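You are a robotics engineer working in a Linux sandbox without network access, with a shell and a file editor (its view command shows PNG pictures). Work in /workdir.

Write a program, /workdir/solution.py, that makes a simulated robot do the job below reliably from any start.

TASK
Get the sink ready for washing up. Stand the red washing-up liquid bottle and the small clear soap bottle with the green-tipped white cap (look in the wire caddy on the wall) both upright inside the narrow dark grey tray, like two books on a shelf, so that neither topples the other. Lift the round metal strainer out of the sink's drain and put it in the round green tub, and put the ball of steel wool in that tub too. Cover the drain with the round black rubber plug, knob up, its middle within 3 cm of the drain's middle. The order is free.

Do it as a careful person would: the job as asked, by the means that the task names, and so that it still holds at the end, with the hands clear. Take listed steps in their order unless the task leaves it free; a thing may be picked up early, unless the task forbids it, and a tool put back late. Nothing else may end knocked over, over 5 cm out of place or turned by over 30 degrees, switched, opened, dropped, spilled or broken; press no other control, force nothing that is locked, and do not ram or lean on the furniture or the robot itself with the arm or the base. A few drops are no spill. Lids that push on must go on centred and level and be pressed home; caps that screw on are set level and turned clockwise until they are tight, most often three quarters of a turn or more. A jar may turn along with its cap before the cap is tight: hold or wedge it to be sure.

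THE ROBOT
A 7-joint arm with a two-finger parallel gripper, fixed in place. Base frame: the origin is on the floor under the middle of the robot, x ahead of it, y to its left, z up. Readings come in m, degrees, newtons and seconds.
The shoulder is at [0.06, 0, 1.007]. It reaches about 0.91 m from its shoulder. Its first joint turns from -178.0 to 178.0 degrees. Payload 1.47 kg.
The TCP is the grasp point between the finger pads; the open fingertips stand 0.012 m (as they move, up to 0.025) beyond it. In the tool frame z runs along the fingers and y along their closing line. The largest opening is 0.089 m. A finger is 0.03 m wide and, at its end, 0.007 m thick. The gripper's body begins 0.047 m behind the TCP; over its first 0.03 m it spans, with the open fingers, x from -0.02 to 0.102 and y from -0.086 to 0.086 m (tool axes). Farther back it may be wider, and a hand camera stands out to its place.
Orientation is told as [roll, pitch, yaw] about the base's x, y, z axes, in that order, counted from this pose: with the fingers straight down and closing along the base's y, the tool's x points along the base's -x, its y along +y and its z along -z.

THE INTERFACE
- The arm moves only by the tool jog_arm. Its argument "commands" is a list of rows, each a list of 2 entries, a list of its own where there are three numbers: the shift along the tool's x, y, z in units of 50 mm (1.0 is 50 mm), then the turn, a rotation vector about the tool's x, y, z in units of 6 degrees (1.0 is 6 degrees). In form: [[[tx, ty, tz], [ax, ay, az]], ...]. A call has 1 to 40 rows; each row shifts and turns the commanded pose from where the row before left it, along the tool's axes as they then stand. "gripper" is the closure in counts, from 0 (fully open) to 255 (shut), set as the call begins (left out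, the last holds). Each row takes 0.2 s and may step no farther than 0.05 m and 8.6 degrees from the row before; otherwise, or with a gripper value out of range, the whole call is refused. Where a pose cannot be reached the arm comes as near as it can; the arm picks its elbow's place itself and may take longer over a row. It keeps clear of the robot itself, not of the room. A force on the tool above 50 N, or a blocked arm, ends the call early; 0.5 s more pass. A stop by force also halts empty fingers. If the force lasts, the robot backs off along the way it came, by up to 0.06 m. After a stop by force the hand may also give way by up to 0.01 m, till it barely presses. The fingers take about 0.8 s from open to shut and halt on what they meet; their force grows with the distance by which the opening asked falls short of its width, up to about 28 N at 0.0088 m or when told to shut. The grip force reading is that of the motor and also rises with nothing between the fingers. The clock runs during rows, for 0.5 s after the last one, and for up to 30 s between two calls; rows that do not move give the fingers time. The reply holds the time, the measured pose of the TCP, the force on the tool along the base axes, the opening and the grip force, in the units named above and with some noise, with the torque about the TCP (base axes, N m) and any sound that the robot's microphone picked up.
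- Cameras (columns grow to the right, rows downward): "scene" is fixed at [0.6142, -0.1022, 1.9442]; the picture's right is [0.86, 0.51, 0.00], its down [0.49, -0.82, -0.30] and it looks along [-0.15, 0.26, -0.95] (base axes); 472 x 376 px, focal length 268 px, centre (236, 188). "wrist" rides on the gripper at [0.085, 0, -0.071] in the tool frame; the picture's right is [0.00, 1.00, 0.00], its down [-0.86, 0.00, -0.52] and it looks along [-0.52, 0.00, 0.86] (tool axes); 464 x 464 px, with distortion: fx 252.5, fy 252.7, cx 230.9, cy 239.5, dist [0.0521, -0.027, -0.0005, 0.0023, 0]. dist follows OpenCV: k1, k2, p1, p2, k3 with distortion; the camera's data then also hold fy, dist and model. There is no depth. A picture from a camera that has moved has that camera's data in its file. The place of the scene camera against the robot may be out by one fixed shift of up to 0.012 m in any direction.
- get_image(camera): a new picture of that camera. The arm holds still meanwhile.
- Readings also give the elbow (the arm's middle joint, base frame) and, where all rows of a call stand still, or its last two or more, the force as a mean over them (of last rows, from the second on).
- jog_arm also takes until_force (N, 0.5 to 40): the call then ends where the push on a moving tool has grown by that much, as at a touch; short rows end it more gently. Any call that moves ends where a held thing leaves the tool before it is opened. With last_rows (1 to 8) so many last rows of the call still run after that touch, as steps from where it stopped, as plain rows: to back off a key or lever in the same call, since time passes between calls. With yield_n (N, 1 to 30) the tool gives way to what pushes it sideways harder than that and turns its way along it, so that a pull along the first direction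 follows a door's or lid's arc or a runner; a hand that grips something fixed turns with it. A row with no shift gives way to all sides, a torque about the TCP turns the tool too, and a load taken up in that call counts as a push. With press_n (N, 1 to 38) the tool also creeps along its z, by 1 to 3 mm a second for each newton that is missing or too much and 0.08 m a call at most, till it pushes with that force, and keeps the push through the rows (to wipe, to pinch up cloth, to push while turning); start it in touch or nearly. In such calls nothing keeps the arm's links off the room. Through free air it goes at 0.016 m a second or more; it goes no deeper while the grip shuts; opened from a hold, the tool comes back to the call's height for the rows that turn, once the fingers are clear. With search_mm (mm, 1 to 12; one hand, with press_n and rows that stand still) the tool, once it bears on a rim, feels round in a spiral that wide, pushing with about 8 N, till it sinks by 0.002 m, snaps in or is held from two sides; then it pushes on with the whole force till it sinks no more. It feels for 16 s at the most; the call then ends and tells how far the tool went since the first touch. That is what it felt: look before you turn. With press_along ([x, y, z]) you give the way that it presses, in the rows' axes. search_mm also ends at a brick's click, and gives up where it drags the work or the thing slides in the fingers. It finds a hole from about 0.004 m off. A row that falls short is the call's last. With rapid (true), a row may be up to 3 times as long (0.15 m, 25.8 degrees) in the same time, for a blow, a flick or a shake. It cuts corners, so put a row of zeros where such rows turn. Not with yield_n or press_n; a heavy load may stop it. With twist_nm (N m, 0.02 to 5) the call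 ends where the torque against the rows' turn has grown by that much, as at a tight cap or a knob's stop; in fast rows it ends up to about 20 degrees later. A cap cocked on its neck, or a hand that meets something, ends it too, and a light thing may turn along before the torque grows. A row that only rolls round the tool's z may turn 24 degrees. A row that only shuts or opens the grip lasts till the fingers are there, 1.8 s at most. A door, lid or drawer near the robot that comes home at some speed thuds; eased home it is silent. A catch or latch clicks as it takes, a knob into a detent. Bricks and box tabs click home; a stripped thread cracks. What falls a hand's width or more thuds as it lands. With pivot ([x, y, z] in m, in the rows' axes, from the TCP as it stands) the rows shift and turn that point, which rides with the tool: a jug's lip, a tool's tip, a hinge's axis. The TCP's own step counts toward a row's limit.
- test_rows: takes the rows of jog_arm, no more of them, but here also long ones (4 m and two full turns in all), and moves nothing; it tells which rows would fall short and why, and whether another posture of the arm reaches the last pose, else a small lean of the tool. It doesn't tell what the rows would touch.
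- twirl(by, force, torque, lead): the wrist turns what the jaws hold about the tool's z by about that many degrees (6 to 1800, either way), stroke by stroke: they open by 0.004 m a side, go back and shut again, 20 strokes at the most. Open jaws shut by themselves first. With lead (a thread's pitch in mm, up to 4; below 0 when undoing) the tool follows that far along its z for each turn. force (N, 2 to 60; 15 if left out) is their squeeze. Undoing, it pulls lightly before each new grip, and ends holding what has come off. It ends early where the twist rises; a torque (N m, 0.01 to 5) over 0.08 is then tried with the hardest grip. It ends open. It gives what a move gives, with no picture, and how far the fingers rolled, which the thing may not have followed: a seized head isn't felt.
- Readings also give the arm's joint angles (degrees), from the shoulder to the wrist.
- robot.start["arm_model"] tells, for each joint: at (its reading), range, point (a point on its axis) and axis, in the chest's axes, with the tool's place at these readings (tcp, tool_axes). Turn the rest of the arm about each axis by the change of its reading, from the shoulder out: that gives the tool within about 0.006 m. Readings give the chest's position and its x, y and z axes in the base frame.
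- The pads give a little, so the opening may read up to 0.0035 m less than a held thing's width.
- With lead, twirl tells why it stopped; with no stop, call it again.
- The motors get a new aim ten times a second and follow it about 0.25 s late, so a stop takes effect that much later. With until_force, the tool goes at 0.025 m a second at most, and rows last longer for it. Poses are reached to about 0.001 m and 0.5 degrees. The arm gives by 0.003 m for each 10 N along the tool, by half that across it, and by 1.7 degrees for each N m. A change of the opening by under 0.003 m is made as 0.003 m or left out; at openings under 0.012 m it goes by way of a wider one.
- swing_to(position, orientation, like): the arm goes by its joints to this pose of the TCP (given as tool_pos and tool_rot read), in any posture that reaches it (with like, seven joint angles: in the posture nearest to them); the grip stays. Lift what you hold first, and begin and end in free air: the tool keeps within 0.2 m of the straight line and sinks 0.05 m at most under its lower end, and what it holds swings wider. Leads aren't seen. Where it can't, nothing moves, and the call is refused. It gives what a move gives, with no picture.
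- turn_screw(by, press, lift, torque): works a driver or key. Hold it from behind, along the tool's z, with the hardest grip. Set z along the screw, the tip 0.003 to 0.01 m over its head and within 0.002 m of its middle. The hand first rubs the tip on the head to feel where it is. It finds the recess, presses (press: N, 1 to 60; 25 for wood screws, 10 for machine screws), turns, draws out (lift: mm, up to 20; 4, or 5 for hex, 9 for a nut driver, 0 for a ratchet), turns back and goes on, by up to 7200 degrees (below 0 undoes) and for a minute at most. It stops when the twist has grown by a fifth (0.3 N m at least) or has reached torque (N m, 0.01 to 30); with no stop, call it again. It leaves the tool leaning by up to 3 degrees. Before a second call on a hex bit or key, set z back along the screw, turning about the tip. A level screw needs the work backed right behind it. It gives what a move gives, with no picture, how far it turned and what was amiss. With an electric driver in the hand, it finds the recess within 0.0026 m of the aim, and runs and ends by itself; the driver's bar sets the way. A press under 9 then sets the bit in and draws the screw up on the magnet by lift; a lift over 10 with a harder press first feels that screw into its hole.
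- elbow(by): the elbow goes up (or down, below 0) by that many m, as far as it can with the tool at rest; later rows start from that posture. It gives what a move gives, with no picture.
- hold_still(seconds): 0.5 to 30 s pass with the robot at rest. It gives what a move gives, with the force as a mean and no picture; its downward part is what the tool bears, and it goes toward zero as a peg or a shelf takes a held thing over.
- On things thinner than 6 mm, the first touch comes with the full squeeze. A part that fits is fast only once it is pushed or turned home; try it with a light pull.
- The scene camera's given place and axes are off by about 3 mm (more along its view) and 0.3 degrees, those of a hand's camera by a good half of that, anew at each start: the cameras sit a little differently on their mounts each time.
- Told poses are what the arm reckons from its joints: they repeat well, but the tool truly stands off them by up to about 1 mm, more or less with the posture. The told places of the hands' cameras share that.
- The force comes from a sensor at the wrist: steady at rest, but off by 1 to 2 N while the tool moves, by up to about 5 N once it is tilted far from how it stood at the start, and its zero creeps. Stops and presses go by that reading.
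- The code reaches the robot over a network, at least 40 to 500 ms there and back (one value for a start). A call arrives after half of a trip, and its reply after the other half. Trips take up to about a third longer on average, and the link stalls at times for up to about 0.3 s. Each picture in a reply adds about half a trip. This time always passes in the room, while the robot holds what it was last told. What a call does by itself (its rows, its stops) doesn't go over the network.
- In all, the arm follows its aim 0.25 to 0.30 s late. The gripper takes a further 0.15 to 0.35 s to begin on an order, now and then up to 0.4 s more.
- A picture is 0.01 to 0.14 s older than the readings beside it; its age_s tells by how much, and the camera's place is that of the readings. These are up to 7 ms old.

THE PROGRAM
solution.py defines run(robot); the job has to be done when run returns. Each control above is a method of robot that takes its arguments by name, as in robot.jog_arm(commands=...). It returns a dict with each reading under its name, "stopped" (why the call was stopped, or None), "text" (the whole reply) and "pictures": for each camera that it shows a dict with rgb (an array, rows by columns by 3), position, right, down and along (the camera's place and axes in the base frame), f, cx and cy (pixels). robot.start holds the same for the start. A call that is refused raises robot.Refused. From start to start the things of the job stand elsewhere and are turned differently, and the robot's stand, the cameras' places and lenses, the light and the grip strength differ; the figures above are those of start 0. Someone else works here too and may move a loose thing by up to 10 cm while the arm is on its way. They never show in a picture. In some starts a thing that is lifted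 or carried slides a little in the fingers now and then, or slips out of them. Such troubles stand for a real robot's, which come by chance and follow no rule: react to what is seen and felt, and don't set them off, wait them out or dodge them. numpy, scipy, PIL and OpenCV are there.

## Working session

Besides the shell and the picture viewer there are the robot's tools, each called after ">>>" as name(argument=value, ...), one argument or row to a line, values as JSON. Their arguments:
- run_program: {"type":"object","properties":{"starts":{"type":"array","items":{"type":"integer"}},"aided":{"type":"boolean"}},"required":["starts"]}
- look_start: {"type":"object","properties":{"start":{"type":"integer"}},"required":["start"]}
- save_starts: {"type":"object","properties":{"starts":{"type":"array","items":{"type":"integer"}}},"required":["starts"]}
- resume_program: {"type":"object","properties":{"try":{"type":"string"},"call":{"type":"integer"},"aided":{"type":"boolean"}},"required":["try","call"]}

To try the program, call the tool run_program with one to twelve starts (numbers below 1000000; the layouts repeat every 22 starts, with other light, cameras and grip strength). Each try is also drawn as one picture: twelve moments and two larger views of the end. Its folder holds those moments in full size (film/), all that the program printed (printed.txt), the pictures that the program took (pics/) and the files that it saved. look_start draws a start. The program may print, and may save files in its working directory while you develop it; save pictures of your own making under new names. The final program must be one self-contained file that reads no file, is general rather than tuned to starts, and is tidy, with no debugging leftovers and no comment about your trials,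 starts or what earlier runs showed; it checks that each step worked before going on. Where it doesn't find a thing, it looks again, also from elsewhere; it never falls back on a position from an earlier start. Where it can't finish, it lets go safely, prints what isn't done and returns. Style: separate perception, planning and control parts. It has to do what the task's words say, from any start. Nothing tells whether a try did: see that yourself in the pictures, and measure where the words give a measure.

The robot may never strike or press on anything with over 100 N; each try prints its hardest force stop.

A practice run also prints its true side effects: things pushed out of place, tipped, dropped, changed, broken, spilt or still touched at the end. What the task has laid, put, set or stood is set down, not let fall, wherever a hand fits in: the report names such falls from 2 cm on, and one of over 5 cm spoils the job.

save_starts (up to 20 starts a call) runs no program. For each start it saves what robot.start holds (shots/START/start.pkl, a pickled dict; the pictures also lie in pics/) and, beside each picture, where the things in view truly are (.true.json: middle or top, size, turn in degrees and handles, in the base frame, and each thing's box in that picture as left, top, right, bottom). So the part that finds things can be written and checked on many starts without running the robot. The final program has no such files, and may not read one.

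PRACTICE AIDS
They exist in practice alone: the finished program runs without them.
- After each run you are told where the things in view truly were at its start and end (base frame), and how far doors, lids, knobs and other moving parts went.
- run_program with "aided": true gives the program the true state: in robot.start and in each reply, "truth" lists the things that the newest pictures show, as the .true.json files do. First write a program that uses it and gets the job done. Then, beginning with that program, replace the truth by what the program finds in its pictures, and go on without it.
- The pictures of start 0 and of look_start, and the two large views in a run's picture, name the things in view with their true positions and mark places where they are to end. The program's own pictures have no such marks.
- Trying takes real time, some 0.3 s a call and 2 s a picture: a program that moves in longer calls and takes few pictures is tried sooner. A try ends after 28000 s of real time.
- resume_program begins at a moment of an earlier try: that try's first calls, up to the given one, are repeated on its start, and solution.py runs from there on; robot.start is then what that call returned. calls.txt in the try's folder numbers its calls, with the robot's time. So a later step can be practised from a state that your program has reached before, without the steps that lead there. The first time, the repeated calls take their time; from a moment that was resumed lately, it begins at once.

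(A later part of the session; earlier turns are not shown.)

```bash
cd /workdir && wc -l src/*.py && cat build.sh && cat src/a_model.py
```

```text
  185 src/a_model.py
  637 src/b_perception.py
  497 src/c_planning.py
  123 src/d_control.py
  320 src/e_job.py
 1762 total
#!/bin/bash
cd /workdir
python3 - "$@" <<'P'
import glob,sys
s='\n\n'.join(open(f).read() for f in sorted(glob.glob('src/*.py')))
if 'dev' in sys.argv: s+=open('dev/hook.py').read()
for a in sys.argv[1:]:
    if a.endswith('.py'): s+=open(a).read()
open('solution.py','w').write(s)
compile(s,'solution.py','exec')
P
"""Gets the sink ready for washing up.

Both bottles are stood in the tray, the steel wool and the strainer go into the tub, and the plug
covers the drain. The file has five parts: what the things and the kitchen measure, perception,
planning, control, and the job that ties them together. Lengths are in m, angles in radians.
"""
from collections import Counter
from contextlib import suppress
from copy import copy
from dataclasses import dataclass, field, replace
from itertools import permutations, product

import cv2
import numpy as np
from scipy.sparse.csgraph import dijkstra
from scipy.spatial.transform import Rotation

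# ======================================================================================
# Shapes and sizes
# ======================================================================================

UP = np.array([0.0, 0.0, 1.0])
DEG = np.pi / 180

COUNTER_Z = 0.82
BASIN_Z = 0.66
DRAIN_Z = 0.654
STRAINER_SEAT_Z = 0.616
CADDY_Z = 0.943
CADDY_RAIL_Z = 1.003
TRAY_FLOOR_Z = COUNTER_Z + 0.004
TUB_FLOOR_Z = COUNTER_Z + 0.005

# Rectangles (x from, x to, y from, y to) about the drain; x runs to the wall, y along it.
SINK_RIM = (-0.270, 0.198, -0.318, 0.318)
BASIN = (-0.237, 0.160, -0.266, 0.266)
BASIN_FLOOR = (-0.19, 0.11, -0.21, 0.21)
WORKTOP = (-0.333, 0.12, -0.862, -0.28)     # from the sink to the bottle brush
CADDY = (0.165, 0.255, 0.0, 0.25)


def about_z(angle):
    cos, sin = np.cos(angle), np.sin(angle)
    return np.array([[cos, -sin, 0.0], [sin, cos, 0.0], [0.0, 0.0, 1.0]])


def heading(angle):
    return np.array([np.cos(angle), np.sin(angle), 0.0])


def wrap(angle, period=2 * np.pi):
    return (angle + period / 2) % period - period / 2


def unit(vectors):
    return vectors / np.maximum(np.linalg.norm(vectors, axis=-1, keepdims=True), 1e-12)


def at_height(point, z):
    return np.array([point[0], point[1], z])


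def apart(a, b):
    """The level distance between two points."""
    return float(np.hypot(a[0] - b[0], a[1] - b[1]))


def within(point, rectangle, margin=0.0):
    x0, x1, y0, y1 = rectangle
    return x0 - margin <= point[0] <= x1 + margin and y0 - margin <= point[1] <= y1 + margin


@dataclass(frozen=True)
class Pose:
    """A place and three axes (the columns of `axes`). A thing's place is the middle of its foot."""
    place: np.ndarray
    axes: np.ndarray = field(default_factory=lambda: np.eye(3))

    @classmethod
    def level(cls, x, y, z, yaw=0.0):
        return cls(np.array([x, y, z], float), about_z(yaw))

    @property
    def yaw(self):
        return float(np.arctan2(self.axes[1, 0], self.axes[0, 0]))

    @property
    def tilt(self):
        return float(np.arccos(np.clip(self.axes[2, 2], -1, 1)))

    @property
    def lies(self):
        return self.tilt > 45 * DEG

    @property
    def bearing(self):
        """The azimuth to which the top of a lying thing points."""
        return float(np.arctan2(self.axes[1, 2], self.axes[0, 2]))

    def outer(self, points):
        return np.asarray(points, float) @ self.axes.T + self.place

    def inner(self, points):
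        return (np.asarray(points, float) - self.place) @ self.axes

    def shifted(self, by):
        return Pose(self.place + by, self.axes)

    def inverse(self):
        return Pose(-self.place @ self.axes, self.axes.T)

    def __matmul__(self, other):
        return Pose(self.outer(other.place), self.axes @ other.axes)


class Shape:
    """A stack of oval sections (height, half length, half width), told apart by a picture cue."""

    def __init__(self, sections, cue, contrast, squareness=2.0):
        self.sections = np.array(sections, float)
        self.cue, self.contrast = cue, contrast
        self.height = self.sections[-1, 0]
        self.half = self.sections[:, 1:].max(axis=0)
        self.is_round = bool(np.allclose(*self.half))
        turn = np.linspace(0, 2 * np.pi, 48, endpoint=False)
        ring = np.stack([np.cos(turn), np.sin(turn)], axis=1)
        ring /= (np.abs(ring) ** squareness).sum(axis=1, keepdims=True) ** (1 / squareness)
        self.rings = np.array([np.c_[ring * [a, b], np.full(len(ring), z)] for z, a, b in sections])
        tangent = (np.roll(ring, -1, axis=0) - np.roll(ring, 1, axis=0)) * self.half
        self.normals = unit(np.c_[tangent[:, 1], -tangent[:, 0]])
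        self.points = self.rings.reshape(-1, 3)


SHAPES = {
    "tray": Shape([(0.0, 0.101, 0.026), (0.082, 0.112, 0.0335)], "slate", 0.35, squareness=9),
    "tub": Shape([(0.0, 0.064, 0.064), (0.064, 0.076, 0.076)], "green", 0.12),
    "plug": Shape([(0.0, 0.058, 0.058), (0.003, 0.058, 0.058)], "dark", 0.35),
    "wool": Shape([(0.003, 0.015, 0.015), (0.015, 0.025, 0.025), (0.027, 0.015, 0.015)],
                  "wiry", 0.25),
    "strainer": Shape([(0.0, 0.033, 0.033), (0.025, 0.0485, 0.0485)], "grey", 0.12),
    "red": Shape([(0.0, 0.036, 0.022), (0.008, 0.039, 0.025), (0.15, 0.039, 0.025),
                  (0.168, 0.034, 0.022), (0.184, 0.016, 0.015)], "red", 0.16, squareness=2.6),
    "soap": Shape([(0.0, 0.033, 0.019), (0.005, 0.035, 0.021), (0.066, 0.035, 0.021),
                   (0.085, 0.019, 0.017)], "grey", 0.05, squareness=2.3),
}
RED_CAP = Shape([(0.187, 0.0155, 0.0155), (0.206, 0.0155, 0.0155)], "white", 0.3)
SOAP_CAP = Shape([(0.088, 0.019, 0.019), (0.1, 0.017, 0.017), (0.113, 0.0115, 0.0115),
                  (0.122, 0.007, 0.007), (0.125, 0.002, 0.002)], "white", 0.3)
SOAP_TIP = Shape([(0.113, 0.0112, 0.0112), (0.118, 0.0098, 0.0098), (0.122, 0.0068, 0.0068),
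                  (0.125, 0.002, 0.002)], "green", 0.15)
CAPS = {"red": RED_CAP, "soap": SOAP_CAP}
MARKS = {"red": 0.092, "soap": 0.12}       # a bottle is looked for by this point of its axis
HOLDERS = {"wool": "tub", "soap": "tray", "red": "tray", "strainer": "tub", "plug": None}

FULL_OPENING = 0.089


def bulk(name):
    """Points all over a thing and its cap, in its own frame."""
    return np.vstack([shape.points for shape in (SHAPES[name], CAPS.get(name)) if shape])


def laid(name, spot, bearing):
    """The pose of a bottle that lies on its flat side with its mark over a spot."""
    way = heading(bearing)
    return Pose(spot + SHAPES[name].half[1] * UP - MARKS[name] * way,
                np.stack([np.cross(UP, way), UP, way], axis=1))


def footing(name, pose):
    """The spot on which a thing stands, or over which a lying bottle has its mark."""
    return pose.outer(MARKS[name] * UP) - SHAPES[name].half[1] * UP if pose.lies else pose.place


def stands_in(holder, pose, point):
    """Whether a point is over the floor of the tray or the tub that has this pose."""
    x, y, _ = pose.inner(point)
    return abs(x) < 0.085 and abs(y) < 0.02 if holder == "tray" else np.hypot(x, y) < 0.06


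def fingertip(opening):
    """How far the fingertips stand beyond the TCP; they advance as the grip closes."""
    return 0.025 - 0.012 * (opening / FULL_OPENING) ** 3
```

```bash
cd /workdir && cat src/e_job.py
```

```text
# ======================================================================================
# The job
# ======================================================================================

class Scout:
    """Takes the camera to the things and keeps the scene up to date."""

    SIDES = ((10 * DEG, 0.0), (30 * DEG, 35 * DEG), (30 * DEG, -35 * DEG))      # slant and turn

    def __init__(self, pilot):
        self.pilot, self.arm, self.scene = pilot, pilot.arm, pilot.scene

    def find_kitchen(self):
        """Finds the sink in the scene camera's picture, and then its drain from close by."""
        scene = self.scene
        for _ in range(3):
            view = self.arm.look_round()
            sink = find_room(view)
            if sink.support > 0.5:
                break
            self.arm.slide(self.arm.tool.shifted(0.06 * UP - 0.03 * unit(at_height(self.arm.tool.place, 0))))
        else:
            raise Setback("the sink isn't to be seen")
        scene.room = sink.pose
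        for name in ("red", "tray", "tub", "plug"):
            scene.spot(view, name, WORKTOP, COUNTER_Z)
        guess = at_height(scene.room.place, DRAIN_Z)
        for slant, turn in self.SIDES:
            with suppress(Setback):
                view = self.pilot.look_at(guess, 0.3, slant - 10 * DEG, turn)
                drain, clarity = find_rings(view, guess, (0.052, 0.074), 0.04)
                if clarity > 0.3:
                    scene.room = Pose(at_height(drain, 0), scene.room.axes)
                    scene.spot(view, "strainer", scene.around(drain, 0.01), STRAINER_SEAT_Z)
                    return
        raise Setback("the drain isn't to be seen")

    def survey(self):
        """One look over the worktop brings up to date what still stands about there."""
        scene = self.scene
        self.arm.set_opening(FULL_OPENING)
        view = self.pilot.look_at(scene.room.outer([-0.15, -0.57, COUNTER_Z]), 0.42, 10 * DEG)
        for name in ("red", "tray", "tub", "plug", "wool"):
            if name not in scene.things:
                scene.spot(view, name, WORKTOP, COUNTER_Z)
            elif np.isclose(footing(name, scene.things[name])[2], COUNTER_Z) and not scene.refresh(view, name):
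                if view.share_seen(scene.things[name].outer(bulk(name))) > 0.9:
                    scene.lost.add(name)

    def search(self, name):
        """Looks for a thing in every place where it may be, and from several sides."""
        self.scene.lost.add(name)
        if not self.arm.load:
            self.arm.set_opening(FULL_OPENING)
        for (slant, turn), (rectangle, z) in product(self.SIDES, self.scene.haunts(name)):
            x0, x1, y0, y1 = rectangle
            middle = self.scene.room.outer([(x0 + x1) / 2, (y0 + y1) / 2, z + SHAPES[name].height / 2])
            with suppress(Setback):
                view = self.pilot.look_at(middle, 0.2 + 0.35 * (x1 - x0), slant, turn)
                if self.scene.spot(view, name, rectangle, z):
                    if name == "soap" and not (self.scene.is_done(name) or self.scene.things[name].lies):
                        self.measure_soap()
                    return
        raise Setback(f"the {name} isn't to be seen")

    def measure_soap(self):
        """Tells how the clear bottle is turned, from its faint outline in several views."""
        things, views = self.scene.things, []
        for slant, turn in ((40, -15), (15, 0), (40, 25)):
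            with suppress(Setback):
                views.append(self.pilot.look_at(things["soap"].place + 0.08 * UP, 0.2, slant * DEG, turn * DEG))
                self.scene.refresh(views[-1], "soap")
        if views:
            yaws, place = np.arange(0, 180, 4) * DEG, things["soap"].place
            things["soap"] = Pose(place, about_z(yaws[np.argmax(soap_yaw_scores(views, place, yaws))]))

    def inspect(self):
        """Looks again at all that counts as done; what doesn't show in its place counts as lost."""
        scene = self.scene
        self.arm.set_opening(FULL_OPENING)
        for holder in (None, "tub", "tray"):
            unseen = {name for name in HOLDERS if HOLDERS[name] == holder and scene.is_done(name)}
            for slant, turn in self.SIDES:
                if unseen:
                    with suppress(Setback):
                        middle = np.mean([scene.things[name].place + SHAPES[name].height / 2 * UP
                                          for name in unseen], axis=0)
                        view = self.pilot.look_at(middle, 0.32, slant, turn)
                        if holder:
                            scene.refresh(view, holder)
                        unseen = {name for name in unseen if not scene.confirm(view, name)}
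            scene.lost |= unseen


class Handler:
    """Picks things up and sets them down."""

    def __init__(self, pilot, scout):
        self.pilot, self.scout = pilot, scout
        self.arm, self.planner, self.scene = pilot.arm, pilot.planner, pilot.scene
        self.side = 1       # the soap's end of the tray

    def goals(self, name):
        return goals_for(name, self.scene.things, self.scene.room, self.side)

    def resting_places(self, name):
        """Sets of goals to put a thing aside, the better first: upright, or else lying in the basin."""
        places = [parking_goals(name, self.pilot.obstacles())]
        return places + [laying_goals(name, self.scene.room)] if name in CAPS else places

    def choose_grasp(self, name):
        """The angles of a grasp that gets a thing to its goal, or at least to a better place."""
        obstacles, places = self.pilot.obstacles(), self.resting_places(name)
        for goals in places if self.scene.things[name].lies else (self.goals(name), places[0]):
            if angles := self.planner.transfer(name, goals, obstacles)[1]:
                return angles
        self.scene.lost.add(name)
        raise Setback(f"the {name} can't be reached")

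    def is_at(self, name, pose):
        """Whether a new picture shows a thing close to a pose."""
        if not self.scene.confirm(self.arm.look(), name):
            self.scene.lost.add(name)
        return (name not in self.scene.lost
                and apart(footing(name, pose), footing(name, self.scene.things[name])) < 0.008)

    def close_in(self, name):
        """Brings the open hand in on a thing, looking as it goes; gives the grip and the grasp."""
        arm, things = self.arm, self.scene.things
        for _ in range(5):
            pose, grip, angles = things[name], grip_for(name, things[name]), self.choose_grasp(name)
            arm.set_opening(grip.opening)
            self.pilot.go(approach_pose(grip, grasp_pose(grip, pose, *angles)))
            if self.is_at(name, pose):
                grasp = grasp_pose(grip, things[name], *angles)
                arm.slide(approach_pose(grip, grasp))
                arm.slide(between(arm.tool, grasp, 0.5), 0.005, arm.TOUCH)
                if self.is_at(name, things[name]):
                    return grip, grasp_pose(grip, things[name], *angles)
                arm.slide(approach_pose(grip, grasp))
            if name in self.scene.lost:
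                self.scout.search(name)
            elif grip is GRIPS["soap"]:
                self.scout.measure_soap()
        raise Setback(f"the {name} doesn't stay put")

    def pick(self, name):
        arm = self.arm
        grip, grasp = self.close_in(name)
        arm.feel(grasp)
        slack = 0.01 if self.scene.things[name].lies else 0.005
        if np.linalg.norm(arm.tool.place - grasp.place) < slack:
            arm.set_opening(0.0)
        if np.linalg.norm(arm.tool.place - grasp.place) > slack + 0.001 or not arm.holds(grip):
            arm.set_opening(grip.opening)
            arm.slide(approach_pose(grip, grasp))
            raise Setback(f"the fingers missed the {name}")
        thing = self.scene.things.pop(name)
        self.scene.lost.add(name)
        held = arm.tool.inverse() @ thing
        arm.load = Load(name, Pose(held.place * [1, 0, 1], held.axes), grip)
        if not arm.slide(arm.tool.shifted(grip.lift * UP), 0.006, 8.0):
            arm.feel(grasp)
            self.release()
            raise Setback(f"the {name} is caught")
        if within(self.scene.room.inner(thing.place), CADDY):
            arm.slide(arm.tool.shifted(-0.11 * self.scene.room.axes[:, 0]), 0.015)

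    def placing(self, goals, liked=None):
        load = self.arm.load
        _, goal, tool = self.planner.placings(load.name, [load.pose], goals, self.pilot.obstacles(), liked)[0]
        if goal is None:
            raise Setback(f"the {load.name} can't be set down")
        return goal, tool

    def look_past_load(self, doubted):
        """A view with the load hidden; it first shows whether the red bottle has turned in the fingers."""
        arm, view = self.arm, self.arm.look()
        if arm.load.name == "red":
            hang = red_hang(view, arm.tool @ arm.load.pose, doubted)
            arm.load = replace(arm.load, pose=arm.tool.inverse() @ hang)
        view.hide((arm.tool @ arm.load.pose).outer(bulk(arm.load.name)), margin=8)
        return view

    def line_up(self, name, doubted):
        """Brings the load over its goal, by what the camera shows of both; gives goal and tool pose."""
        arm, pilot, scene, holder = self.arm, self.pilot, self.scene, HOLDERS[name]
        goal, tool = self.placing(self.goals(name))
        if holder is None:
            pilot.go(tool.shifted(goal.rise * UP))
            return goal, tool
        rim = SHAPES[holder].rings[-1]
        for _ in range(4):
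            pilot.go(self.planner.standoff(tool.shifted(goal.rise * UP), scene.things[holder].outer(rim),
                                           pilot.obstacles(), pilot.balls()))
            if not scene.refresh(self.look_past_load(doubted), holder):
                scene.lost.add(holder)
                raise Setback(f"the {holder} isn't where it was")
            goal, tool = self.placing(self.goals(name), tool.axes)
            pilot.go(tool.shifted(goal.rise * UP))
            view = self.look_past_load(doubted)
            if scene.confirm(view, holder) or view.share_seen(scene.things[holder].outer(rim * [0.6, 0.6, 1])) < 0.5:
                goal, tool = self.placing(self.goals(name), tool.axes)
                if (np.linalg.norm(tool.place + goal.rise * UP - arm.tool.place) < 0.025
                        and turn_between(tool.axes, arm.tool.axes) < 20 * DEG):
                    return goal, tool
        raise Setback(f"the {holder} doesn't stay put")

    def lower(self, goal, tool):
        """Lowers the load till it is borne; False if that is on the way, as on a rim."""
        arm = self.arm
        arm.slide(tool.shifted(goal.rise * UP), 0.01)
        if arm.load.name in CAPS and goal.rise > 0.08 and not arm.feel(tool.shifted(0.066 * UP), 0.022):
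            return False
        arm.feel(tool.shifted(-0.004 * UP), 0.016)
        return arm.tool.place[2] - tool.place[2] < 0.035

    def release(self):
        """Lets go of a load that is borne or has slipped, draws back, and looks how it stands."""
        arm, load = self.arm, self.arm.load or self.arm.dropped
        self.scene.expect(load.name, arm.tool @ load.pose)
        arm.load = arm.dropped = None
        arm.set_opening(load.grip.release)
        if within(self.scene.room.inner(arm.tool.place), CADDY):
            arm.slide(approach_pose(load.grip, arm.tool), 0.01)
        else:
            arm.slide(arm.tool.shifted(HOVER * UP), 0.01)
        self.scene.confirm(arm.look(), load.name)

    def place(self, name):
        for count, aside in enumerate((0.0, 0.0, 0.0, 0.004, -0.004)):
            goal, tool = self.line_up(name, doubted=count > 0)
            tool = tool.shifted(aside * goal.pose.axes[:, 1])
            if self.lower(goal, tool):
                return self.release()
            self.arm.slide(tool.shifted(goal.rise * UP), 0.01)
        raise Setback(f"the {name} doesn't go in")

    def free_hand(self):
        """Sets what is held down on a free spot, or else on what is under it."""
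        arm = self.arm
        for goals in 2 * self.resting_places(arm.load.name) if arm.load else ():
            with suppress(Setback):
                if arm.load:
                    goal, tool = self.placing(goals)
                    self.pilot.go(tool.shifted(goal.rise * UP))
                    self.lower(goal, tool)
                    self.release()
        with suppress(Setback):
            if arm.load:
                arm.feel(arm.tool.shifted((BASIN_Z - arm.tool.place[2]) * UP))
        if arm.load or arm.dropped:
            self.release()


class Job:
    """Moves the things one by one, and takes stock after each."""

    STEPS = {"wool": "put the steel wool in the tub", "soap": "stand the soap bottle in the tray",
             "red": "stand the red bottle in the tray", "strainer": "put the strainer in the tub",
             "plug": "cover the drain with the plug"}
    MOST_TRIES = 6

    def __init__(self, robot):
        self.arm, self.scene = Arm(robot), Scene()
        self.planner = Planner(robot.start, self.arm.mount)
        pilot = Pilot(self.arm, self.planner, self.scene)
        self.scout = Scout(pilot)
        self.handler = Handler(pilot, self.scout)
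        self.tries, self.troubles = Counter(), {}

    def undone(self):
        return [name for name in self.STEPS if not self.scene.is_done(name)]

    def due(self):
        """What is still worth a try; the plug waits while the strainer is in the drain."""
        names = [name for name in self.undone() if self.tries[name] < self.MOST_TRIES]
        strainer = self.scene.things.get("strainer")
        if "strainer" not in names and strainer and strainer.place[2] < DRAIN_Z:
            return [name for name in names if name != "plug"]
        return names

    def attempt(self, name):
        """One try at a step; a bottle that lies is only stood up, for the next try to take it."""
        self.tries[name] += 1
        try:
            for needed in (HOLDERS[name], name):
                if needed in self.scene.lost:
                    self.scout.search(needed)
            if not self.scene.is_done(name):
                self.handler.pick(name)
                if self.arm.load.grip is GRIPS[name]:
                    self.handler.place(name)
        except Setback as trouble:
            self.troubles[name] = str(trouble)
        self.handler.free_hand()

    def work(self):
        self.scout.find_kitchen()
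        with suppress(Setback):
            self.scout.search("soap")
        while self.due():
            with suppress(Setback):
                self.scout.survey()
            order, self.handler.side = self.planner.sequence(self.due(), self.scene.room, self.scene.things)
            self.attempt(order[0])
            if not self.due():
                self.scout.inspect()

    def run(self):
        try:
            self.work()
        except Setback as trouble:
            print(f"Stopped: {trouble}.")
        for name in self.undone():
            print(f"Not done: {self.STEPS[name]} ({self.troubles.get(name, 'not seen in its place')}).")


def run(robot):
    Job(robot).run()
```

```bash
cd /workdir && cat src/b_perception.py
```

```text
# ======================================================================================
# Perception
# ======================================================================================

def blur(image, sigma):
    return cv2.GaussianBlur(image, (0, 0), sigma)


def lookup(image, pixels):
    """Bilinear values of an image at pixels of any array shape; NaN outside it."""
    flat = np.asarray(pixels, np.float32).reshape(-1, 2)
    rows = -(-len(flat) // 1024)
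    grid = np.resize(flat, (max(rows, 1), 1024, 2)) if len(flat) else np.zeros((1, 1, 2), np.float32)
    values = cv2.remap(image, grid, None, cv2.INTER_LINEAR, borderMode=cv2.BORDER_CONSTANT,
                       borderValue=np.nan)
    return values.ravel()[:len(flat)].reshape(np.shape(pixels)[:-1])


def white_balanced(rgb):
    """A picture without its colour cast; most of the kitchen is grey."""
    levels = np.log(rgb[::4, ::4].reshape(-1, 3) + 6)
    tints = (levels - levels.mean(axis=1, keepdims=True))[(levels.min(axis=1) > 3.7) & (levels.max(axis=1) < 5.5)]
    cast = np.zeros(3)
    for spread in (0.25, 0.12):
        greys = tints[np.linalg.norm(tints - cast, axis=1) < spread]
        cast = np.median(greys, axis=0) if len(greys) > 100 else cast
    return (rgb * np.exp(-cast)).astype(np.float32)


class View:
    """A picture with its camera; parts that the hand or other things cover can be hidden."""

    def __init__(self, picture):
        self.rgb = white_balanced(np.asarray(picture["rgb"], np.float32))
        self.eye = np.array(picture["position"], float)
        self.axes = Rotation.from_matrix(
            np.array([picture["right"], picture["down"], picture["along"]]).T).as_matrix()
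        self.focal = np.array([picture["f"], picture.get("fy", picture["f"])], float)
        self.centre = np.array([picture["cx"], picture["cy"]], float)
        self.distortion = np.array(picture.get("dist", np.zeros(5)), float)
        self.hidden = np.zeros(self.rgb.shape[:2], np.uint8)
        self._cues = {}

    def project(self, points):
        seen = (np.asarray(points, float) - self.eye) @ self.axes
        depth = np.maximum(seen[..., 2], 1e-3)
        x, y = seen[..., 0] / depth, seen[..., 1] / depth
        k1, k2, p1, p2, k3 = self.distortion
        r = np.minimum(x * x + y * y, 2.0)
        gain = 1 + r * (k1 + r * (k2 + r * k3))
        xc, yc = np.clip(x, -1.5, 1.5), np.clip(y, -1.5, 1.5)
        bent = np.stack([x * gain + 2 * p1 * xc * yc + p2 * (r + 2 * xc * xc),
                         y * gain + p1 * (r + 2 * yc * yc) + 2 * p2 * xc * yc], axis=-1)
        return np.clip(bent * self.focal + self.centre, -8000, 8000)

    def ray(self, pixel):
        matrix = np.array([[self.focal[0], 0, self.centre[0]], [0, self.focal[1], self.centre[1]],
                           [0, 0, 1]])
        x, y = cv2.undistortPoints(np.array([[pixel]], float), matrix, self.distortion).ravel()
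        return unit(self.axes @ [x, y, 1.0])

    def on_level(self, pixel, z):
        ray = self.ray(pixel)
        return self.eye + ray * (z - self.eye[2]) / min(ray[2], -1e-3)

    def pixel_size(self, point):
        return max(float((point - self.eye) @ self.axes[:, 2]), 0.02) / self.focal[0]

    def hide(self, points, margin=3):
        hull = cv2.convexHull(np.round(self.project(points)).astype(np.int32))
        cv2.fillConvexPoly(self.hidden, hull, 1)
        cv2.polylines(self.hidden, [hull], True, 1, 2 * margin)

    def hide_hand(self, tool, opening):
        gap, tip = opening / 2, fingertip(opening)
        for side in (-1, 1):
            finger = [(gap, tip), (gap + 0.008, tip), (gap, tip - 0.045), (gap + 0.016, tip - 0.045)]
            links = [(gap, tip - 0.035), (gap + 0.022, tip - 0.035), (0.01, -0.055),
                     (gap / 2 + 0.064, -0.048)]
            for corners, half in ((finger, 0.016), (links, 0.02)):
                self.hide(tool.outer([(x, side * y, z) for y, z in corners for x in (-half, half)]))
        self.hide(tool.outer(list(product((-0.03, 0.023), (-0.05, 0.05), (-0.046, -0.07)))))

    def without(self, points):
        """The same view, with one more body hidden."""
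        other = copy(self)
        other.hidden = self.hidden.copy()
        other.hide(points, margin=2)
        return other

    def share_seen(self, points):
        return float(np.mean(lookup(self.hidden.astype(np.float32), self.project(points)) < 0.5))

    def cue(self, name):
        """An image that is high on things of one look, and NaN where the view is hidden."""
        if name not in self._cues:
            self._cues[name] = self._make_cue(name).astype(np.float32)
        return np.where(self.hidden > 0, np.float32(np.nan), self._cues[name])

    def _make_cue(self, name):
        r, g, b = np.moveaxis(blur(self.rgb, 0.6) + 6, -1, 0)
        grey = np.log((r + g + b) / 3)
        if name == "wiry":
            rough = np.sqrt(blur((grey - blur(grey, 2.0)) ** 2, 1.5))
            return 3 * rough - blur(grey, 1.2)
        return {"grey": lambda: grey,
                "dark": lambda: -grey,
                "slate": lambda: 5 * np.clip(blur(np.log(b / g), 0.8), -0.15, 0.2) - grey,
                "white": lambda: np.log(np.minimum(np.minimum(r, g), b)),
                "red": lambda: (r - np.maximum(g, b)) / (r + g),
                "green": lambda: (g - r) / (r + g)}[name]()

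    def plan(self, name, frame, rectangle, z, step):
        """A cue as seen from straight above on one level, indexed [y, x] in the frame's axes."""
        x, y = np.meshgrid(np.arange(rectangle[0], rectangle[1], step),
                           np.arange(rectangle[2], rectangle[3], step))
        points = frame.outer(np.stack([x, y, np.full_like(x, z - frame.place[2])], axis=-1))
        return lookup(self.cue(name), self.project(points))


@dataclass(frozen=True)
class Sighting:
    pose: Pose
    support: float      # share of the visible outline that lies on a fitting edge
    visible: float      # share of the outline that is in view

    @property
    def merit(self):
        return self.support * min(1.0, 0.4 + self.visible) * (0.85 if self.pose.lies else 1.0)


def outline(view, shape, pose, count=90):
    """Points of a shape's outline in a view (in the shape's frame) and their outward normals."""
    pixels = view.project(pose.outer(shape.points))
    corners = cv2.convexHull(pixels.astype(np.float32), returnPoints=False).ravel()
    corners = np.append(corners, corners[0])
    sides = np.diff(pixels[corners], axis=0)
    run = np.concatenate([[0], np.cumsum(np.linalg.norm(sides, axis=1))])
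    stations = (np.arange(count) + 0.5) * run[-1] / count
    side = np.clip(np.searchsorted(run, stations) - 1, 0, len(sides) - 1)
    share = (stations - run[side]) / np.maximum(run[side + 1] - run[side], 1e-9)
    a, b = shape.points[corners[side]], shape.points[corners[side + 1]]
    depth_a, depth_b = ((pose.outer(p) - view.eye) @ view.axes[:, 2] for p in (a, b))
    share = share * depth_a / (share * depth_a + (1 - share) * depth_b + 1e-12)
    normals = unit(np.c_[sides[side, 1], -sides[side, 0]])
    inward = np.sum((pixels[corners[side]] - pixels.mean(axis=0)) * normals, axis=1) < 0
    return a + share[:, None] * (b - a), np.where(inward[:, None], -normals, normals)


def nearest_edges(image, pixels, normals, reach, contrast, either_way=False):
    """Along each normal, where the cue falls best: the offsets, the drops, and what is in view."""
    offsets = np.arange(-np.ceil(reach) - 1.5, np.ceil(reach) + 1.75, 0.5)
    profile = lookup(image, pixels[:, None] + offsets[None, :, None] * normals[:, None])
    drop = profile[:, :-6] - profile[:, 6:]
    drop = np.abs(drop) if either_way else drop
    offsets = offsets[3:-3]
    visible = np.isfinite(drop[:, len(offsets) // 2])
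    drop = np.nan_to_num(drop)
    best = np.argmax(np.minimum(drop, 2 * contrast + 0.2 * drop)
                     * (1 - 0.4 * (offsets / offsets[-1]) ** 2), axis=1)
    best = np.clip(best, 1, len(offsets) - 2)
    before, peak, after = (drop[np.arange(len(drop)), best + k] for k in (-1, 0, 1))
    fine = np.clip(0.5 * (before - after) / np.minimum(before - 2 * peak + after, -1e-6), -1, 1)
    return offsets[best] + 0.5 * fine, peak, visible


def nudged(pose, change, pivot):
    """A pose turned about a point of its own by change[3:], then shifted by change[:3]."""
    turn = Rotation.from_rotvec(change[3:]).as_matrix()
    centre = pose.outer(pivot)
    return Pose(centre + turn @ (pose.place - centre) + change[:3], turn @ pose.axes)


STANDING = np.array([0.03, 0.03, 0, 0, 0, 0.5])
HANGING = np.array([0.003, 0.003, 0.003, 0.05, 0.05, 0.2])


def fit_edges(parts, pose, freedom=STANDING, reaches=(0.014, 0.008, 0.004, 0.002, 0.002),
              pivot=(0, 0, 0)):
    """Moves a pose until the model's lines lie on the pictures' edges.

    Each part is (view, cue, contrast, lines, either_way); lines(view, pose) gives points in the
    model's frame and their normals in the picture. `freedom` holds the expected spread of the
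    shift and of the turn; 0 keeps one fixed.
    """
    free = np.flatnonzero(freedom)
    moved = np.zeros(len(free))
    images = [view.cue(cue) for view, cue, *_ in parts]
    support = visible = 0.0
    for reach in reaches:
        slopes, misses, weights, seen, scales = [], [], [], [], []
        for image, (view, _, contrast, lines, either_way) in zip(images, parts):
            points, normals = lines(view, pose)
            pixels = view.project(pose.outer(points))
            span = np.clip(reach / view.pixel_size(pose.outer(points.mean(axis=0))), 2.5, 30)
            miss, drop, in_view = nearest_edges(image, pixels, normals, span, contrast, either_way)
            slopes.append(np.stack([
                np.sum((view.project(nudged(pose, 1e-4 * np.eye(6)[k], pivot).outer(points))
                        - pixels) * normals, axis=1) / 1e-4 for k in free], axis=1))
            misses.append(miss)
            weights.append(np.clip(2 * drop / contrast - 0.7, 0, 1) * in_view)
            seen.append(in_view)
            scales.append(np.full(len(miss), max(0.25 * span, 0.8)))
        slope, miss, weight, seen, scale = map(np.concatenate, (slopes, misses, weights, seen, scales))
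        prior, change = np.diag(9 / freedom[free] ** 2), np.zeros(len(free))
        for _ in range(5):
            trust = weight / (1 + ((miss - slope @ change) / scale) ** 2) ** 2
            change = np.linalg.solve(slope.T @ (slope * trust[:, None]) + prior,
                                     slope.T @ (trust * miss) - prior @ moved)
        moved += change
        step = np.zeros(6)
        step[free] = change
        pose = nudged(pose, step, pivot)
        on_edge = weight * (np.abs(miss - slope @ change) < 1.8)
        support, visible = on_edge.sum() / max(seen.sum(), 1), seen.mean()
    return Sighting(pose, float(support), float(visible))


def shape_parts(views, shape):
    return [(view, shape.cue, shape.contrast, lambda v, p: outline(v, shape, p), False)
            for view in views]


def likely_poses(view, shape, room, rectangle, z, count=3):
    """The best places in a rectangle for a shape that stands at height z, from a coarse search."""
    step, pad = 0.004, 0.3
    area = np.array(rectangle) + [-pad, pad, -pad, pad]
    plan = view.plan(shape.cue, room, area, z, step)
    eye = room.inner(view.eye)
    grid = 0.005 if shape.half[0] < 0.03 else 0.008
    spots = np.stack(np.meshgrid(np.arange(rectangle[0], rectangle[1], grid),
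                                 np.arange(rectangle[2], rectangle[3], grid)), axis=-1).reshape(-1, 2)
    zoom = (eye[2] - z) / np.maximum(eye[2] - z - shape.sections[:, 0], 0.03)
    turns = 1 if shape.is_round else int(np.pi * shape.half[0] / 0.015)
    found = []
    for yaw in np.arange(turns) * np.pi / turns:
        rings = (shape.rings[:, ::2] @ about_z(yaw).T)[..., :2]
        normals = shape.normals[::2] @ about_z(yaw)[:2, :2].T
        shadows = eye[:2] + (spots[:, None, None] + rings - eye[:2]) * zoom[:, None, None]
        outermost = np.argmax(np.sum(shadows * normals, axis=-1), axis=1)
        rim = np.take_along_axis(shadows, outermost[:, None, :, None], axis=1)[:, 0]
        inside, outside = (lookup(plan, (rim + d * normals - area[::2]) / step) for d in (-0.008, 0.008))
        drop = np.clip((inside - outside) / shape.contrast, -1.5, 1.5)
        score = np.nansum(drop, axis=1) / np.maximum(np.isfinite(drop).sum(axis=1), 0.7 * len(normals))
        found += [(score[k], spots[k], yaw) for k in np.argsort(-score)[:60]]
    chosen = []
    for score, spot, yaw in sorted(found, key=lambda item: -item[0]):
        if score > 0.3 and len(chosen) < count and all(apart(spot, s) > 0.025 for s, _ in chosen):
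            chosen.append((spot, yaw))
    return [room @ Pose.level(*spot, z, yaw) for spot, yaw in chosen]


def sink_lines():
    """Points and normals of the sink's rim and the counter's front edge, about the drain."""
    x0, x1, y0, y1 = SINK_RIM
    edges = [((x0, y0), (x0, y1)), ((x1, y0), (x1, 0.1)), ((x0, y0), (x1, y0)), ((x0, y1), (x1, y1)),
             ((WORKTOP[0], -0.6), (WORKTOP[0], 0.4))]
    points, normals = [], []
    for a, b in np.array(edges):
        along = np.linspace(a, b, int(np.linalg.norm(b - a) / 0.012))[1:-1]
        points.append(np.c_[along, np.full(len(along), COUNTER_Z + 0.001)])
        normals.append(np.tile(unit(np.array([(b - a)[1], (a - b)[0], 0])), (len(along), 1)))
    return np.vstack(points), np.vstack(normals)


def fit_room(views, room, reaches):
    points, normals = sink_lines()

    def lines(view, pose):
        tangent = (view.project(pose.outer(points + 0.002 * np.cross(UP, normals)))
                   - view.project(pose.outer(points)))
        return points, unit(np.c_[tangent[:, 1], -tangent[:, 0]])

    return fit_edges([(view, "grey", 0.12, lines, True) for view in views], room, reaches=reaches)


def find_room(view):
    """The kitchen's frame (under the drain, x to the wall), from the sink's edges in one view."""
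    step, area = 0.005, (-0.9, 1.7, -1.5, 1.5)
    plan = view.plan("grey", Pose(np.zeros(3)), area, COUNTER_Z, step)
    gy, gx = np.gradient(blur(plan, 0.8))
    slope = np.nan_to_num(gx + 1j * gy)
    grain = slope ** 2 / (np.abs(slope) ** 2 + 0.03 ** 2)
    spectrum = np.fft.fft2(blur(grain.real, 1.0) + 1j * blur(grain.imag, 1.0))
    points, normals = sink_lines()
    turn = np.linspace(0, 2 * np.pi, 120, endpoint=False)
    ring = np.c_[np.cos(turn), np.sin(turn)]
    ring /= (np.abs(ring) ** 6).sum(axis=1, keepdims=True) ** (1 / 6)
    middle, half = np.reshape(BASIN, (2, 2)).mean(axis=1), np.diff(np.reshape(BASIN, (2, 2))).ravel() / 2
    points = np.vstack([points[:, :2], middle + ring * half])
    normals = np.vstack([normals[:, :2], unit(ring ** 5 / half)])
    found = []
    for yaw in np.arange(-100, 101, 2) * DEG:
        cells = np.round(points @ about_z(yaw)[:2, :2].T / step).astype(int)
        pattern = np.zeros(plan.shape, complex)
< truncated lines 296-354 >
..."wool"]:
        return replace(sighting, support=min(sighting.support / 0.55, 1) * wool_likeness(view, sighting.pose))
    if shape is SHAPES["plug"] and pose.place[2] < COUNTER_Z - 0.05:
        return replace(sighting, support=sighting.support * plug_likeness(view, sighting.pose))
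    return replace(sighting, support=sighting.support * solidity(view, shape, sighting.pose) ** 0.7)


def fit_red(view, pose, freedom=STANDING, reaches=(0.012, 0.006, 0.003, 0.002, 0.002)):
    """Fits the red bottle's body and its white cap together."""
    sighting = Sighting(pose, 0.0, 0.0)
    for stage in (reaches[:2], reaches[2:]):
        body = view.without(sighting.pose.outer(RED_CAP.points * [1.2, 1.2, 1]))
        parts = shape_parts([body], SHAPES["red"]) + [(
            view, "white", RED_CAP.contrast, lambda v, p: outline(v, RED_CAP, p, 36), False)]
        sighting = fit_edges(parts, sighting.pose, freedom, stage, pivot=(0, 0, 0.196))
    return sighting


def find_red(view, guesses):
    """Sightings of the red bottle standing near some poses, each tried at several turns."""
    return [fit_red(view, Pose(pose.place, about_z(turn) @ pose.axes))
            for pose in guesses for turn in np.arange(3) * np.pi / 3]


def red_hang(view, expected, doubted):
    """The pose of the held red bottle: the expected one, unless it is doubted or plainly wrong."""
    seen = fit_red(view, expected, HANGING)
    differs = (apart(seen.pose.place, expected.place) > 0.014
               or abs(wrap(seen.pose.yaw - expected.yaw)) > 12 * DEG)
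    return seen.pose if seen.support > 0.5 and (doubted or differs) else expected


def green_spots(view):
    """Middles and radii (pixels) of the compact green spots in a view."""
    green = np.nan_to_num(view.cue("green")) > 0.17
    green = cv2.morphologyEx(green.astype(np.uint8), cv2.MORPH_OPEN, np.ones((3, 3), np.uint8))
    spots = []
    for contour in cv2.findContours(green, cv2.RETR_EXTERNAL, cv2.CHAIN_APPROX_NONE)[0]:
        middle, radius = cv2.minEnclosingCircle(contour)
        if radius > 2 and cv2.contourArea(contour) > 0.4 * np.pi * radius ** 2:
            spots.append((np.array(middle), radius))
    return spots


def find_soap(view, room, rectangle, z):
    """Sightings of the soap bottle standing at height z, by its green tip on a white cap."""
    sightings = []
    for middle, radius in green_spots(view):
        tip = view.on_level(middle, z + 0.117)
        if within(room.inner(tip), rectangle, 0.02) and 0.007 < radius * view.pixel_size(tip) < 0.016:
            sighting = fit_edges(shape_parts([view], SOAP_TIP), Pose(at_height(tip, z)),
                                 STANDING * [1, 1, 0, 0, 0, 0], (0.004, 0.002, 0.002))
            collar = sighting.pose.outer(SOAP_CAP.rings[1] * [0.95, 0.95, 1])
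            collar = view.project(collar[np.argsort(np.linalg.norm(collar - view.eye, axis=1))[:12]])
            tint = np.abs(lookup(view.cue("green"), collar)) + np.maximum(lookup(view.cue("red"), collar), 0)
            sightings.append(replace(sighting, support=sighting.support * np.mean(~(tint > 0.15))))
    return sightings


def soap_yaw_scores(views, place, yaws):
    """How well the clear bottle's faint outline shows in the views at each turn."""
    scores = np.zeros(len(yaws))
    for view in views:
        view = view.without(Pose(place).outer(SOAP_CAP.points))
        grey = view.cue("grey")
        for k, yaw in enumerate(yaws):
            pose = Pose(place, about_z(yaw))
            points, normals = outline(view, SHAPES["soap"], pose)
            pixels = view.project(pose.outer(points))
            along = normals[:, ::-1] * [1, -1]
            across, lengthwise = (
                np.stack([lookup(grey, pixels + (d + 1) * way) - lookup(grey, pixels + (d - 1) * way)
                          for d in (-1.5, 0, 1.5)]) for way in (normals, along))
            grain = (across ** 2 - lengthwise ** 2) / (across ** 2 + lengthwise ** 2 + 0.05 ** 2)
            if np.isfinite(grain).any():
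                scores[k] += np.nanmean(grain)
    return scores / len(views)


def fit_lying(view, name, pose):
    """Fits a lying bottle near a pose; the clear one's outline may be lighter or darker than the floor."""
    if name == "red":
        return fit_red(view, pose)
    body, cap = SHAPES[name], SOAP_CAP
    sighting = Sighting(pose, 0.0, 0.0)
    for stage in ((0.012, 0.007), (0.004, 0.002, 0.002)):
        neck = sighting.pose.outer(np.vstack([cap.rings[0], body.rings[-1]]))
        parts = [(view.without(neck), "grey", 0.14, lambda v, p: outline(v, body, p), True),
                 (view.without(neck), "white", 0.2, lambda v, p: outline(v, cap, p, 30), True)]
        sighting = fit_edges(parts, sighting.pose, STANDING, stage, pivot=MARKS[name] * UP)
    tip = view.project(sighting.pose.outer(np.vstack([SOAP_TIP.points, SOAP_TIP.points + 0.006 * UP])))
    return replace(sighting, support=sighting.support * (np.sum(lookup(view.cue("green"), tip) > 0.13) > 10))


def find_lying(view, name, room, rectangle, z):
    """Sightings of a bottle lying on the level z, tried every way round on each patch of its colour."""
    cue, level, least, most = ("red", 0.22, 0.06, 0.13) if name == "red" else ("green", 0.15, 0.003, 0.016)
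    step, area = 0.0015, np.array(rectangle) + [-0.1, 0.1, -0.1, 0.1]
    coloured = np.nan_to_num(view.plan(cue, room, area, z + SHAPES[name].half[1], step)) > level
    sightings = []
    for patch in cv2.findContours(coloured.astype(np.uint8), cv2.RETR_EXTERNAL, cv2.CHAIN_APPROX_NONE)[0]:
        middle, radius = cv2.minEnclosingCircle(patch)
        spot = area[::2] + step * np.array(middle)
        if least < step * radius < most and within(spot, rectangle, 0.03):
            sightings += [fit_lying(view, name, laid(name, room.outer([*spot, z]), bearing))
                          for bearing in np.arange(0, 360, 10) * DEG]
    return sightings


def find_rings(view, guess, radii, reach):
    """The common middle of rings on the level of `guess`, and how clearly they show (0 to 1)."""
    step, half = 0.001, reach + radii[1] + 0.012
    plan = view.plan("grey", Pose(at_height(guess, 0)), (-half, half, -half, half), guess[2], step)
    turn = np.linspace(0, 2 * np.pi, 40, endpoint=False)
    ways = np.c_[np.cos(turn), np.sin(turn)]
    middle = np.zeros(2)
    for grid, span in ((0.0025, reach), (0.0007, 0.004)):
        gy, gx = np.gradient(blur(plan, 0.5 + 0.4 * grid / step))
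        strength = np.sqrt(gx ** 2 + gy ** 2 + 0.03 ** 2)
        ticks = np.arange(-span, span + grid / 2, grid)
        middles = middle + np.stack(np.meshgrid(ticks, ticks), axis=-1).reshape(-1, 2)
        spokes = np.arange(*radii, 0.5 * grid + 0.0005)[:, None, None] * ways
        cells = (middles[:, None, None] + spokes + half) / step
        radial = lookup(gx / strength, cells) * ways[:, 0] + lookup(gy / strength, cells) * ways[:, 1]
        share = np.nansum(radial, axis=2) / np.maximum(np.isfinite(radial).sum(axis=2), 26)
        scores = np.mean(share ** 4, axis=1) ** 0.25
        middle = middles[np.argmax(scores)]
    return guess + [*middle, 0], float(scores.max())


def mesh_share(view, middle, radius=0.028):
    """The share of a level disc that shows a fine pattern, as of holes or wire, not just edges."""
    ticks = np.arange(-radius - 0.005, radius + 0.005, 0.001)
    plan = view.plan("grey", Pose(at_height(middle, 0)), (ticks[0], ticks[-1] + 0.0005) * 2, middle[2], 0.001)
    disc = np.isfinite(plan) & (np.hypot(*np.meshgrid(ticks, ticks)) < radius)
    if disc.sum() < 0.35 * np.pi * (radius / 0.001) ** 2:
        return 0.0
    gy, gx = np.nan_to_num(np.gradient(blur(plan, 0.7)))
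    xx, xy, yy = (blur(product, 2.5) for product in (gx * gx, gx * gy, gy * gy))
    mean, lopsided = (xx + yy) / 2, np.hypot((xx - yy) / 2, xy)
    return float(np.mean(((mean - lopsided > 0.013 ** 2) & (lopsided < 0.8 * mean))[disc]))


def find_strainer(view, room, rectangle, z):
    """The sighting of the strainer with its foot at height z, by its round flange and its mesh."""
    x0, x1, y0, y1 = rectangle
    guess = room.outer([(x0 + x1) / 2, (y0 + y1) / 2, z + 0.025])
    middle, clarity = find_rings(view, guess, (0.039, 0.051), max(x1 - x0, y1 - y0) / 2)
    support = min(1.0, clarity / 0.6) ** 2 * mesh_share(view, at_height(middle, z + 0.003))
    return [Sighting(Pose(at_height(middle, z)), support, 1.0)]


def tub_contents(view, tub):
    """The middle and the width of all that isn't green inside the tub."""
    step, reach, z = 0.001, 0.08, TUB_FLOOR_Z + 0.02
    plan = view.plan("green", Pose(at_height(tub.place, 0)), (-reach, reach) * 2, z, step)
    x, y = np.meshgrid(*[np.arange(-reach, reach, step)] * 2)
    eye = view.eye - tub.place
    share = (eye[2] - SHAPES["tub"].height) / (view.eye[2] - z)
    inside = np.hypot(eye[0] + share * (x - eye[0]), eye[1] + share * (y - eye[1])) < 0.069
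    inside &= (np.hypot(x, y) < 0.07) & np.isfinite(plan)
    if inside.sum() < 1000:
        return tub.place, 0.0
    odd = inside & (plan < 0.5 * np.percentile(plan[inside], 80))
    odd = cv2.morphologyEx(odd.astype(np.uint8), cv2.MORPH_OPEN, np.ones((3, 3), np.uint8))
    if odd.sum() < 100:
        return tub.place, 0.0
    hull = cv2.convexHull(cv2.findNonZero(odd))
    middle = np.array(cv2.minEnclosingCircle(hull)[0]) * step - reach
    return tub.place + [*middle, 0], 2 * step * np.sqrt(cv2.contourArea(hull) / np.pi)


def find_thing(view, name, room, rectangle, z, expected=None):
    """The best sighting of a thing on the level z within a rectangle, or None.

    A bottle may stand or lie there, unless one of the two is expected.
    """
    if expected and expected.lies:
        sightings = [fit_lying(view, name, expected)]
    elif name == "soap":
        sightings = find_soap(view, room, rectangle, z)
    elif name == "strainer":
        sightings = find_strainer(view, room, rectangle, z)
    else:
        shape = SHAPES[name]
        guesses = likely_poses(view, shape, room, rectangle, z) + ([expected] if expected else [])
        sightings = find_red(view, guesses) if name == "red" else [fit_shape(view, shape, g) for g in guesses]
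    if name in CAPS and expected is None and np.isclose(z, (COUNTER_Z, BASIN_Z)).any():
        sightings += find_lying(view, name, room, rectangle, z)
    return max((sighting for sighting in sightings if room.inner(sighting.pose.place)[1] > WORKTOP[2]),
               key=lambda sighting: sighting.merit, default=None)


class Scene:
    """What is known of the kitchen: its frame, and where each loose thing was last."""

    SURE = {"tray": 0.4, "tub": 0.45, "plug": 0.5, "red": 0.45, "wool": 0.45, "soap": 0.5, "strainer": 0.5}
    WIDTH_IN_TUB = {"wool": 0.032, "strainer": 0.07}

    def __init__(self):
        self.room, self.things = None, {}
        self.lost = set(SHAPES)     # these have to be seen before their poses are trusted

    def around(self, point, reach):
        x, y, _ = self.room.inner(point)
        return x - reach, x + reach, y - reach, y + reach

    def contents(self, holder):
        return [name for name in HOLDERS if HOLDERS[name] == holder and {name, holder} <= set(self.things)
                and stands_in(holder, self.things[holder], self.things[name].place)]

    def is_done(self, name):
        if name in self.lost:
            return False
        if name == "plug":
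            return apart(self.things[name].place, self.room.place) < 0.02
        return name in self.contents(HOLDERS[name])

    def note(self, name, pose):
        for inside in self.contents(name):
            self.things[inside] = self.things[inside].shifted(pose.place - self.things[name].place)
        self.things[name] = pose
        self.lost.discard(name)

    def expect(self, name, pose):
        """Notes that a thing was let go at a pose: it should rest on whatever is under it."""
        foot = footing(name, pose)
        spot, z = self.room.inner(foot), COUNTER_Z
        if within(spot, CADDY):
            z = CADDY_Z
        elif apart(spot, (0, 0)) < 0.03 and name not in CAPS:
            z = STRAINER_SEAT_Z if name == "strainer" else DRAIN_Z
        elif within(spot, BASIN):
            z = BASIN_Z
        for holder, floor in (("tray", TRAY_FLOOR_Z), ("tub", TUB_FLOOR_Z)):
            if holder in self.things and stands_in(holder, self.things[holder], foot):
                z = floor
        foot = at_height(foot, z)
        self.things[name] = laid(name, foot, pose.bearing) if pose.lies else Pose(foot, about_z(pose.yaw))
        self.lost.add(name)

    def spot(self, view, name, rectangle, z, expected=None):
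        """Looks for a thing within a rectangle, and notes its pose if it is there."""
        for bottle in CAPS:
            if bottle in self.things and name not in CAPS:
                view = view.without(self.things[bottle].outer(bulk(bottle)))
        if np.isclose(z, TUB_FLOOR_Z) and name in self.WIDTH_IN_TUB:
            middle, width = tub_contents(view, self.things["tub"])
            pose, seen = Pose(at_height(middle, z)), width > self.WIDTH_IN_TUB[name]
        else:
            sighting = find_thing(view, name, self.room, rectangle, z, expected)
            pose, seen = sighting and sighting.pose, sighting and sighting.merit > self.SURE[name]
        if seen:
            before = self.things.get(name, pose)
            turn_unseen = name == "soap" and not (pose.lies or before.lies)
            self.note(name, replace(pose, axes=before.axes) if turn_unseen else pose)
        return bool(seen)

    def last_spot(self, name, reach):
        """A rectangle about the place where a thing was last, and the height of its floor."""
        foot = footing(name, self.things[name])
        return self.around(foot, reach), foot[2]

    def confirm(self, view, name):
        """Looks for a thing where it was last."""
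        return self.spot(view, name, *self.last_spot(name, 0.02), self.things[name])

    def refresh(self, view, name):
        """Looks for a thing where it was last, and then further round."""
        return self.confirm(view, name) or self.spot(view, name, *self.last_spot(name, 0.12))

    def haunts(self, name):
        """Where a thing may be: rectangles and their heights, the likeliest first."""
        haunts = [self.last_spot(name, 0.11)] if name in self.things else []
        if name == "soap":
            haunts.append((CADDY, CADDY_Z))
        if name == "strainer":
            haunts.append((self.around(self.room.place, 0.02), STRAINER_SEAT_Z))
        x0, x1, y0, y1 = WORKTOP
        haunts += [((x0, x1, y, y + 0.36), COUNTER_Z) for y in (y1 - 0.36, y0)]
        if HOLDERS.get(name) == "tub" and "tub" in self.things and not self.is_done("strainer"):
            haunts.append((self.around(self.things["tub"].place, 0.045), TUB_FLOOR_Z))
        haunts += [(BASIN_FLOOR, BASIN_Z)] * (name in HOLDERS)
        return sorted(haunts, key=lambda haunt: abs(haunt[1] - haunts[0][1]) > 0.05)
```

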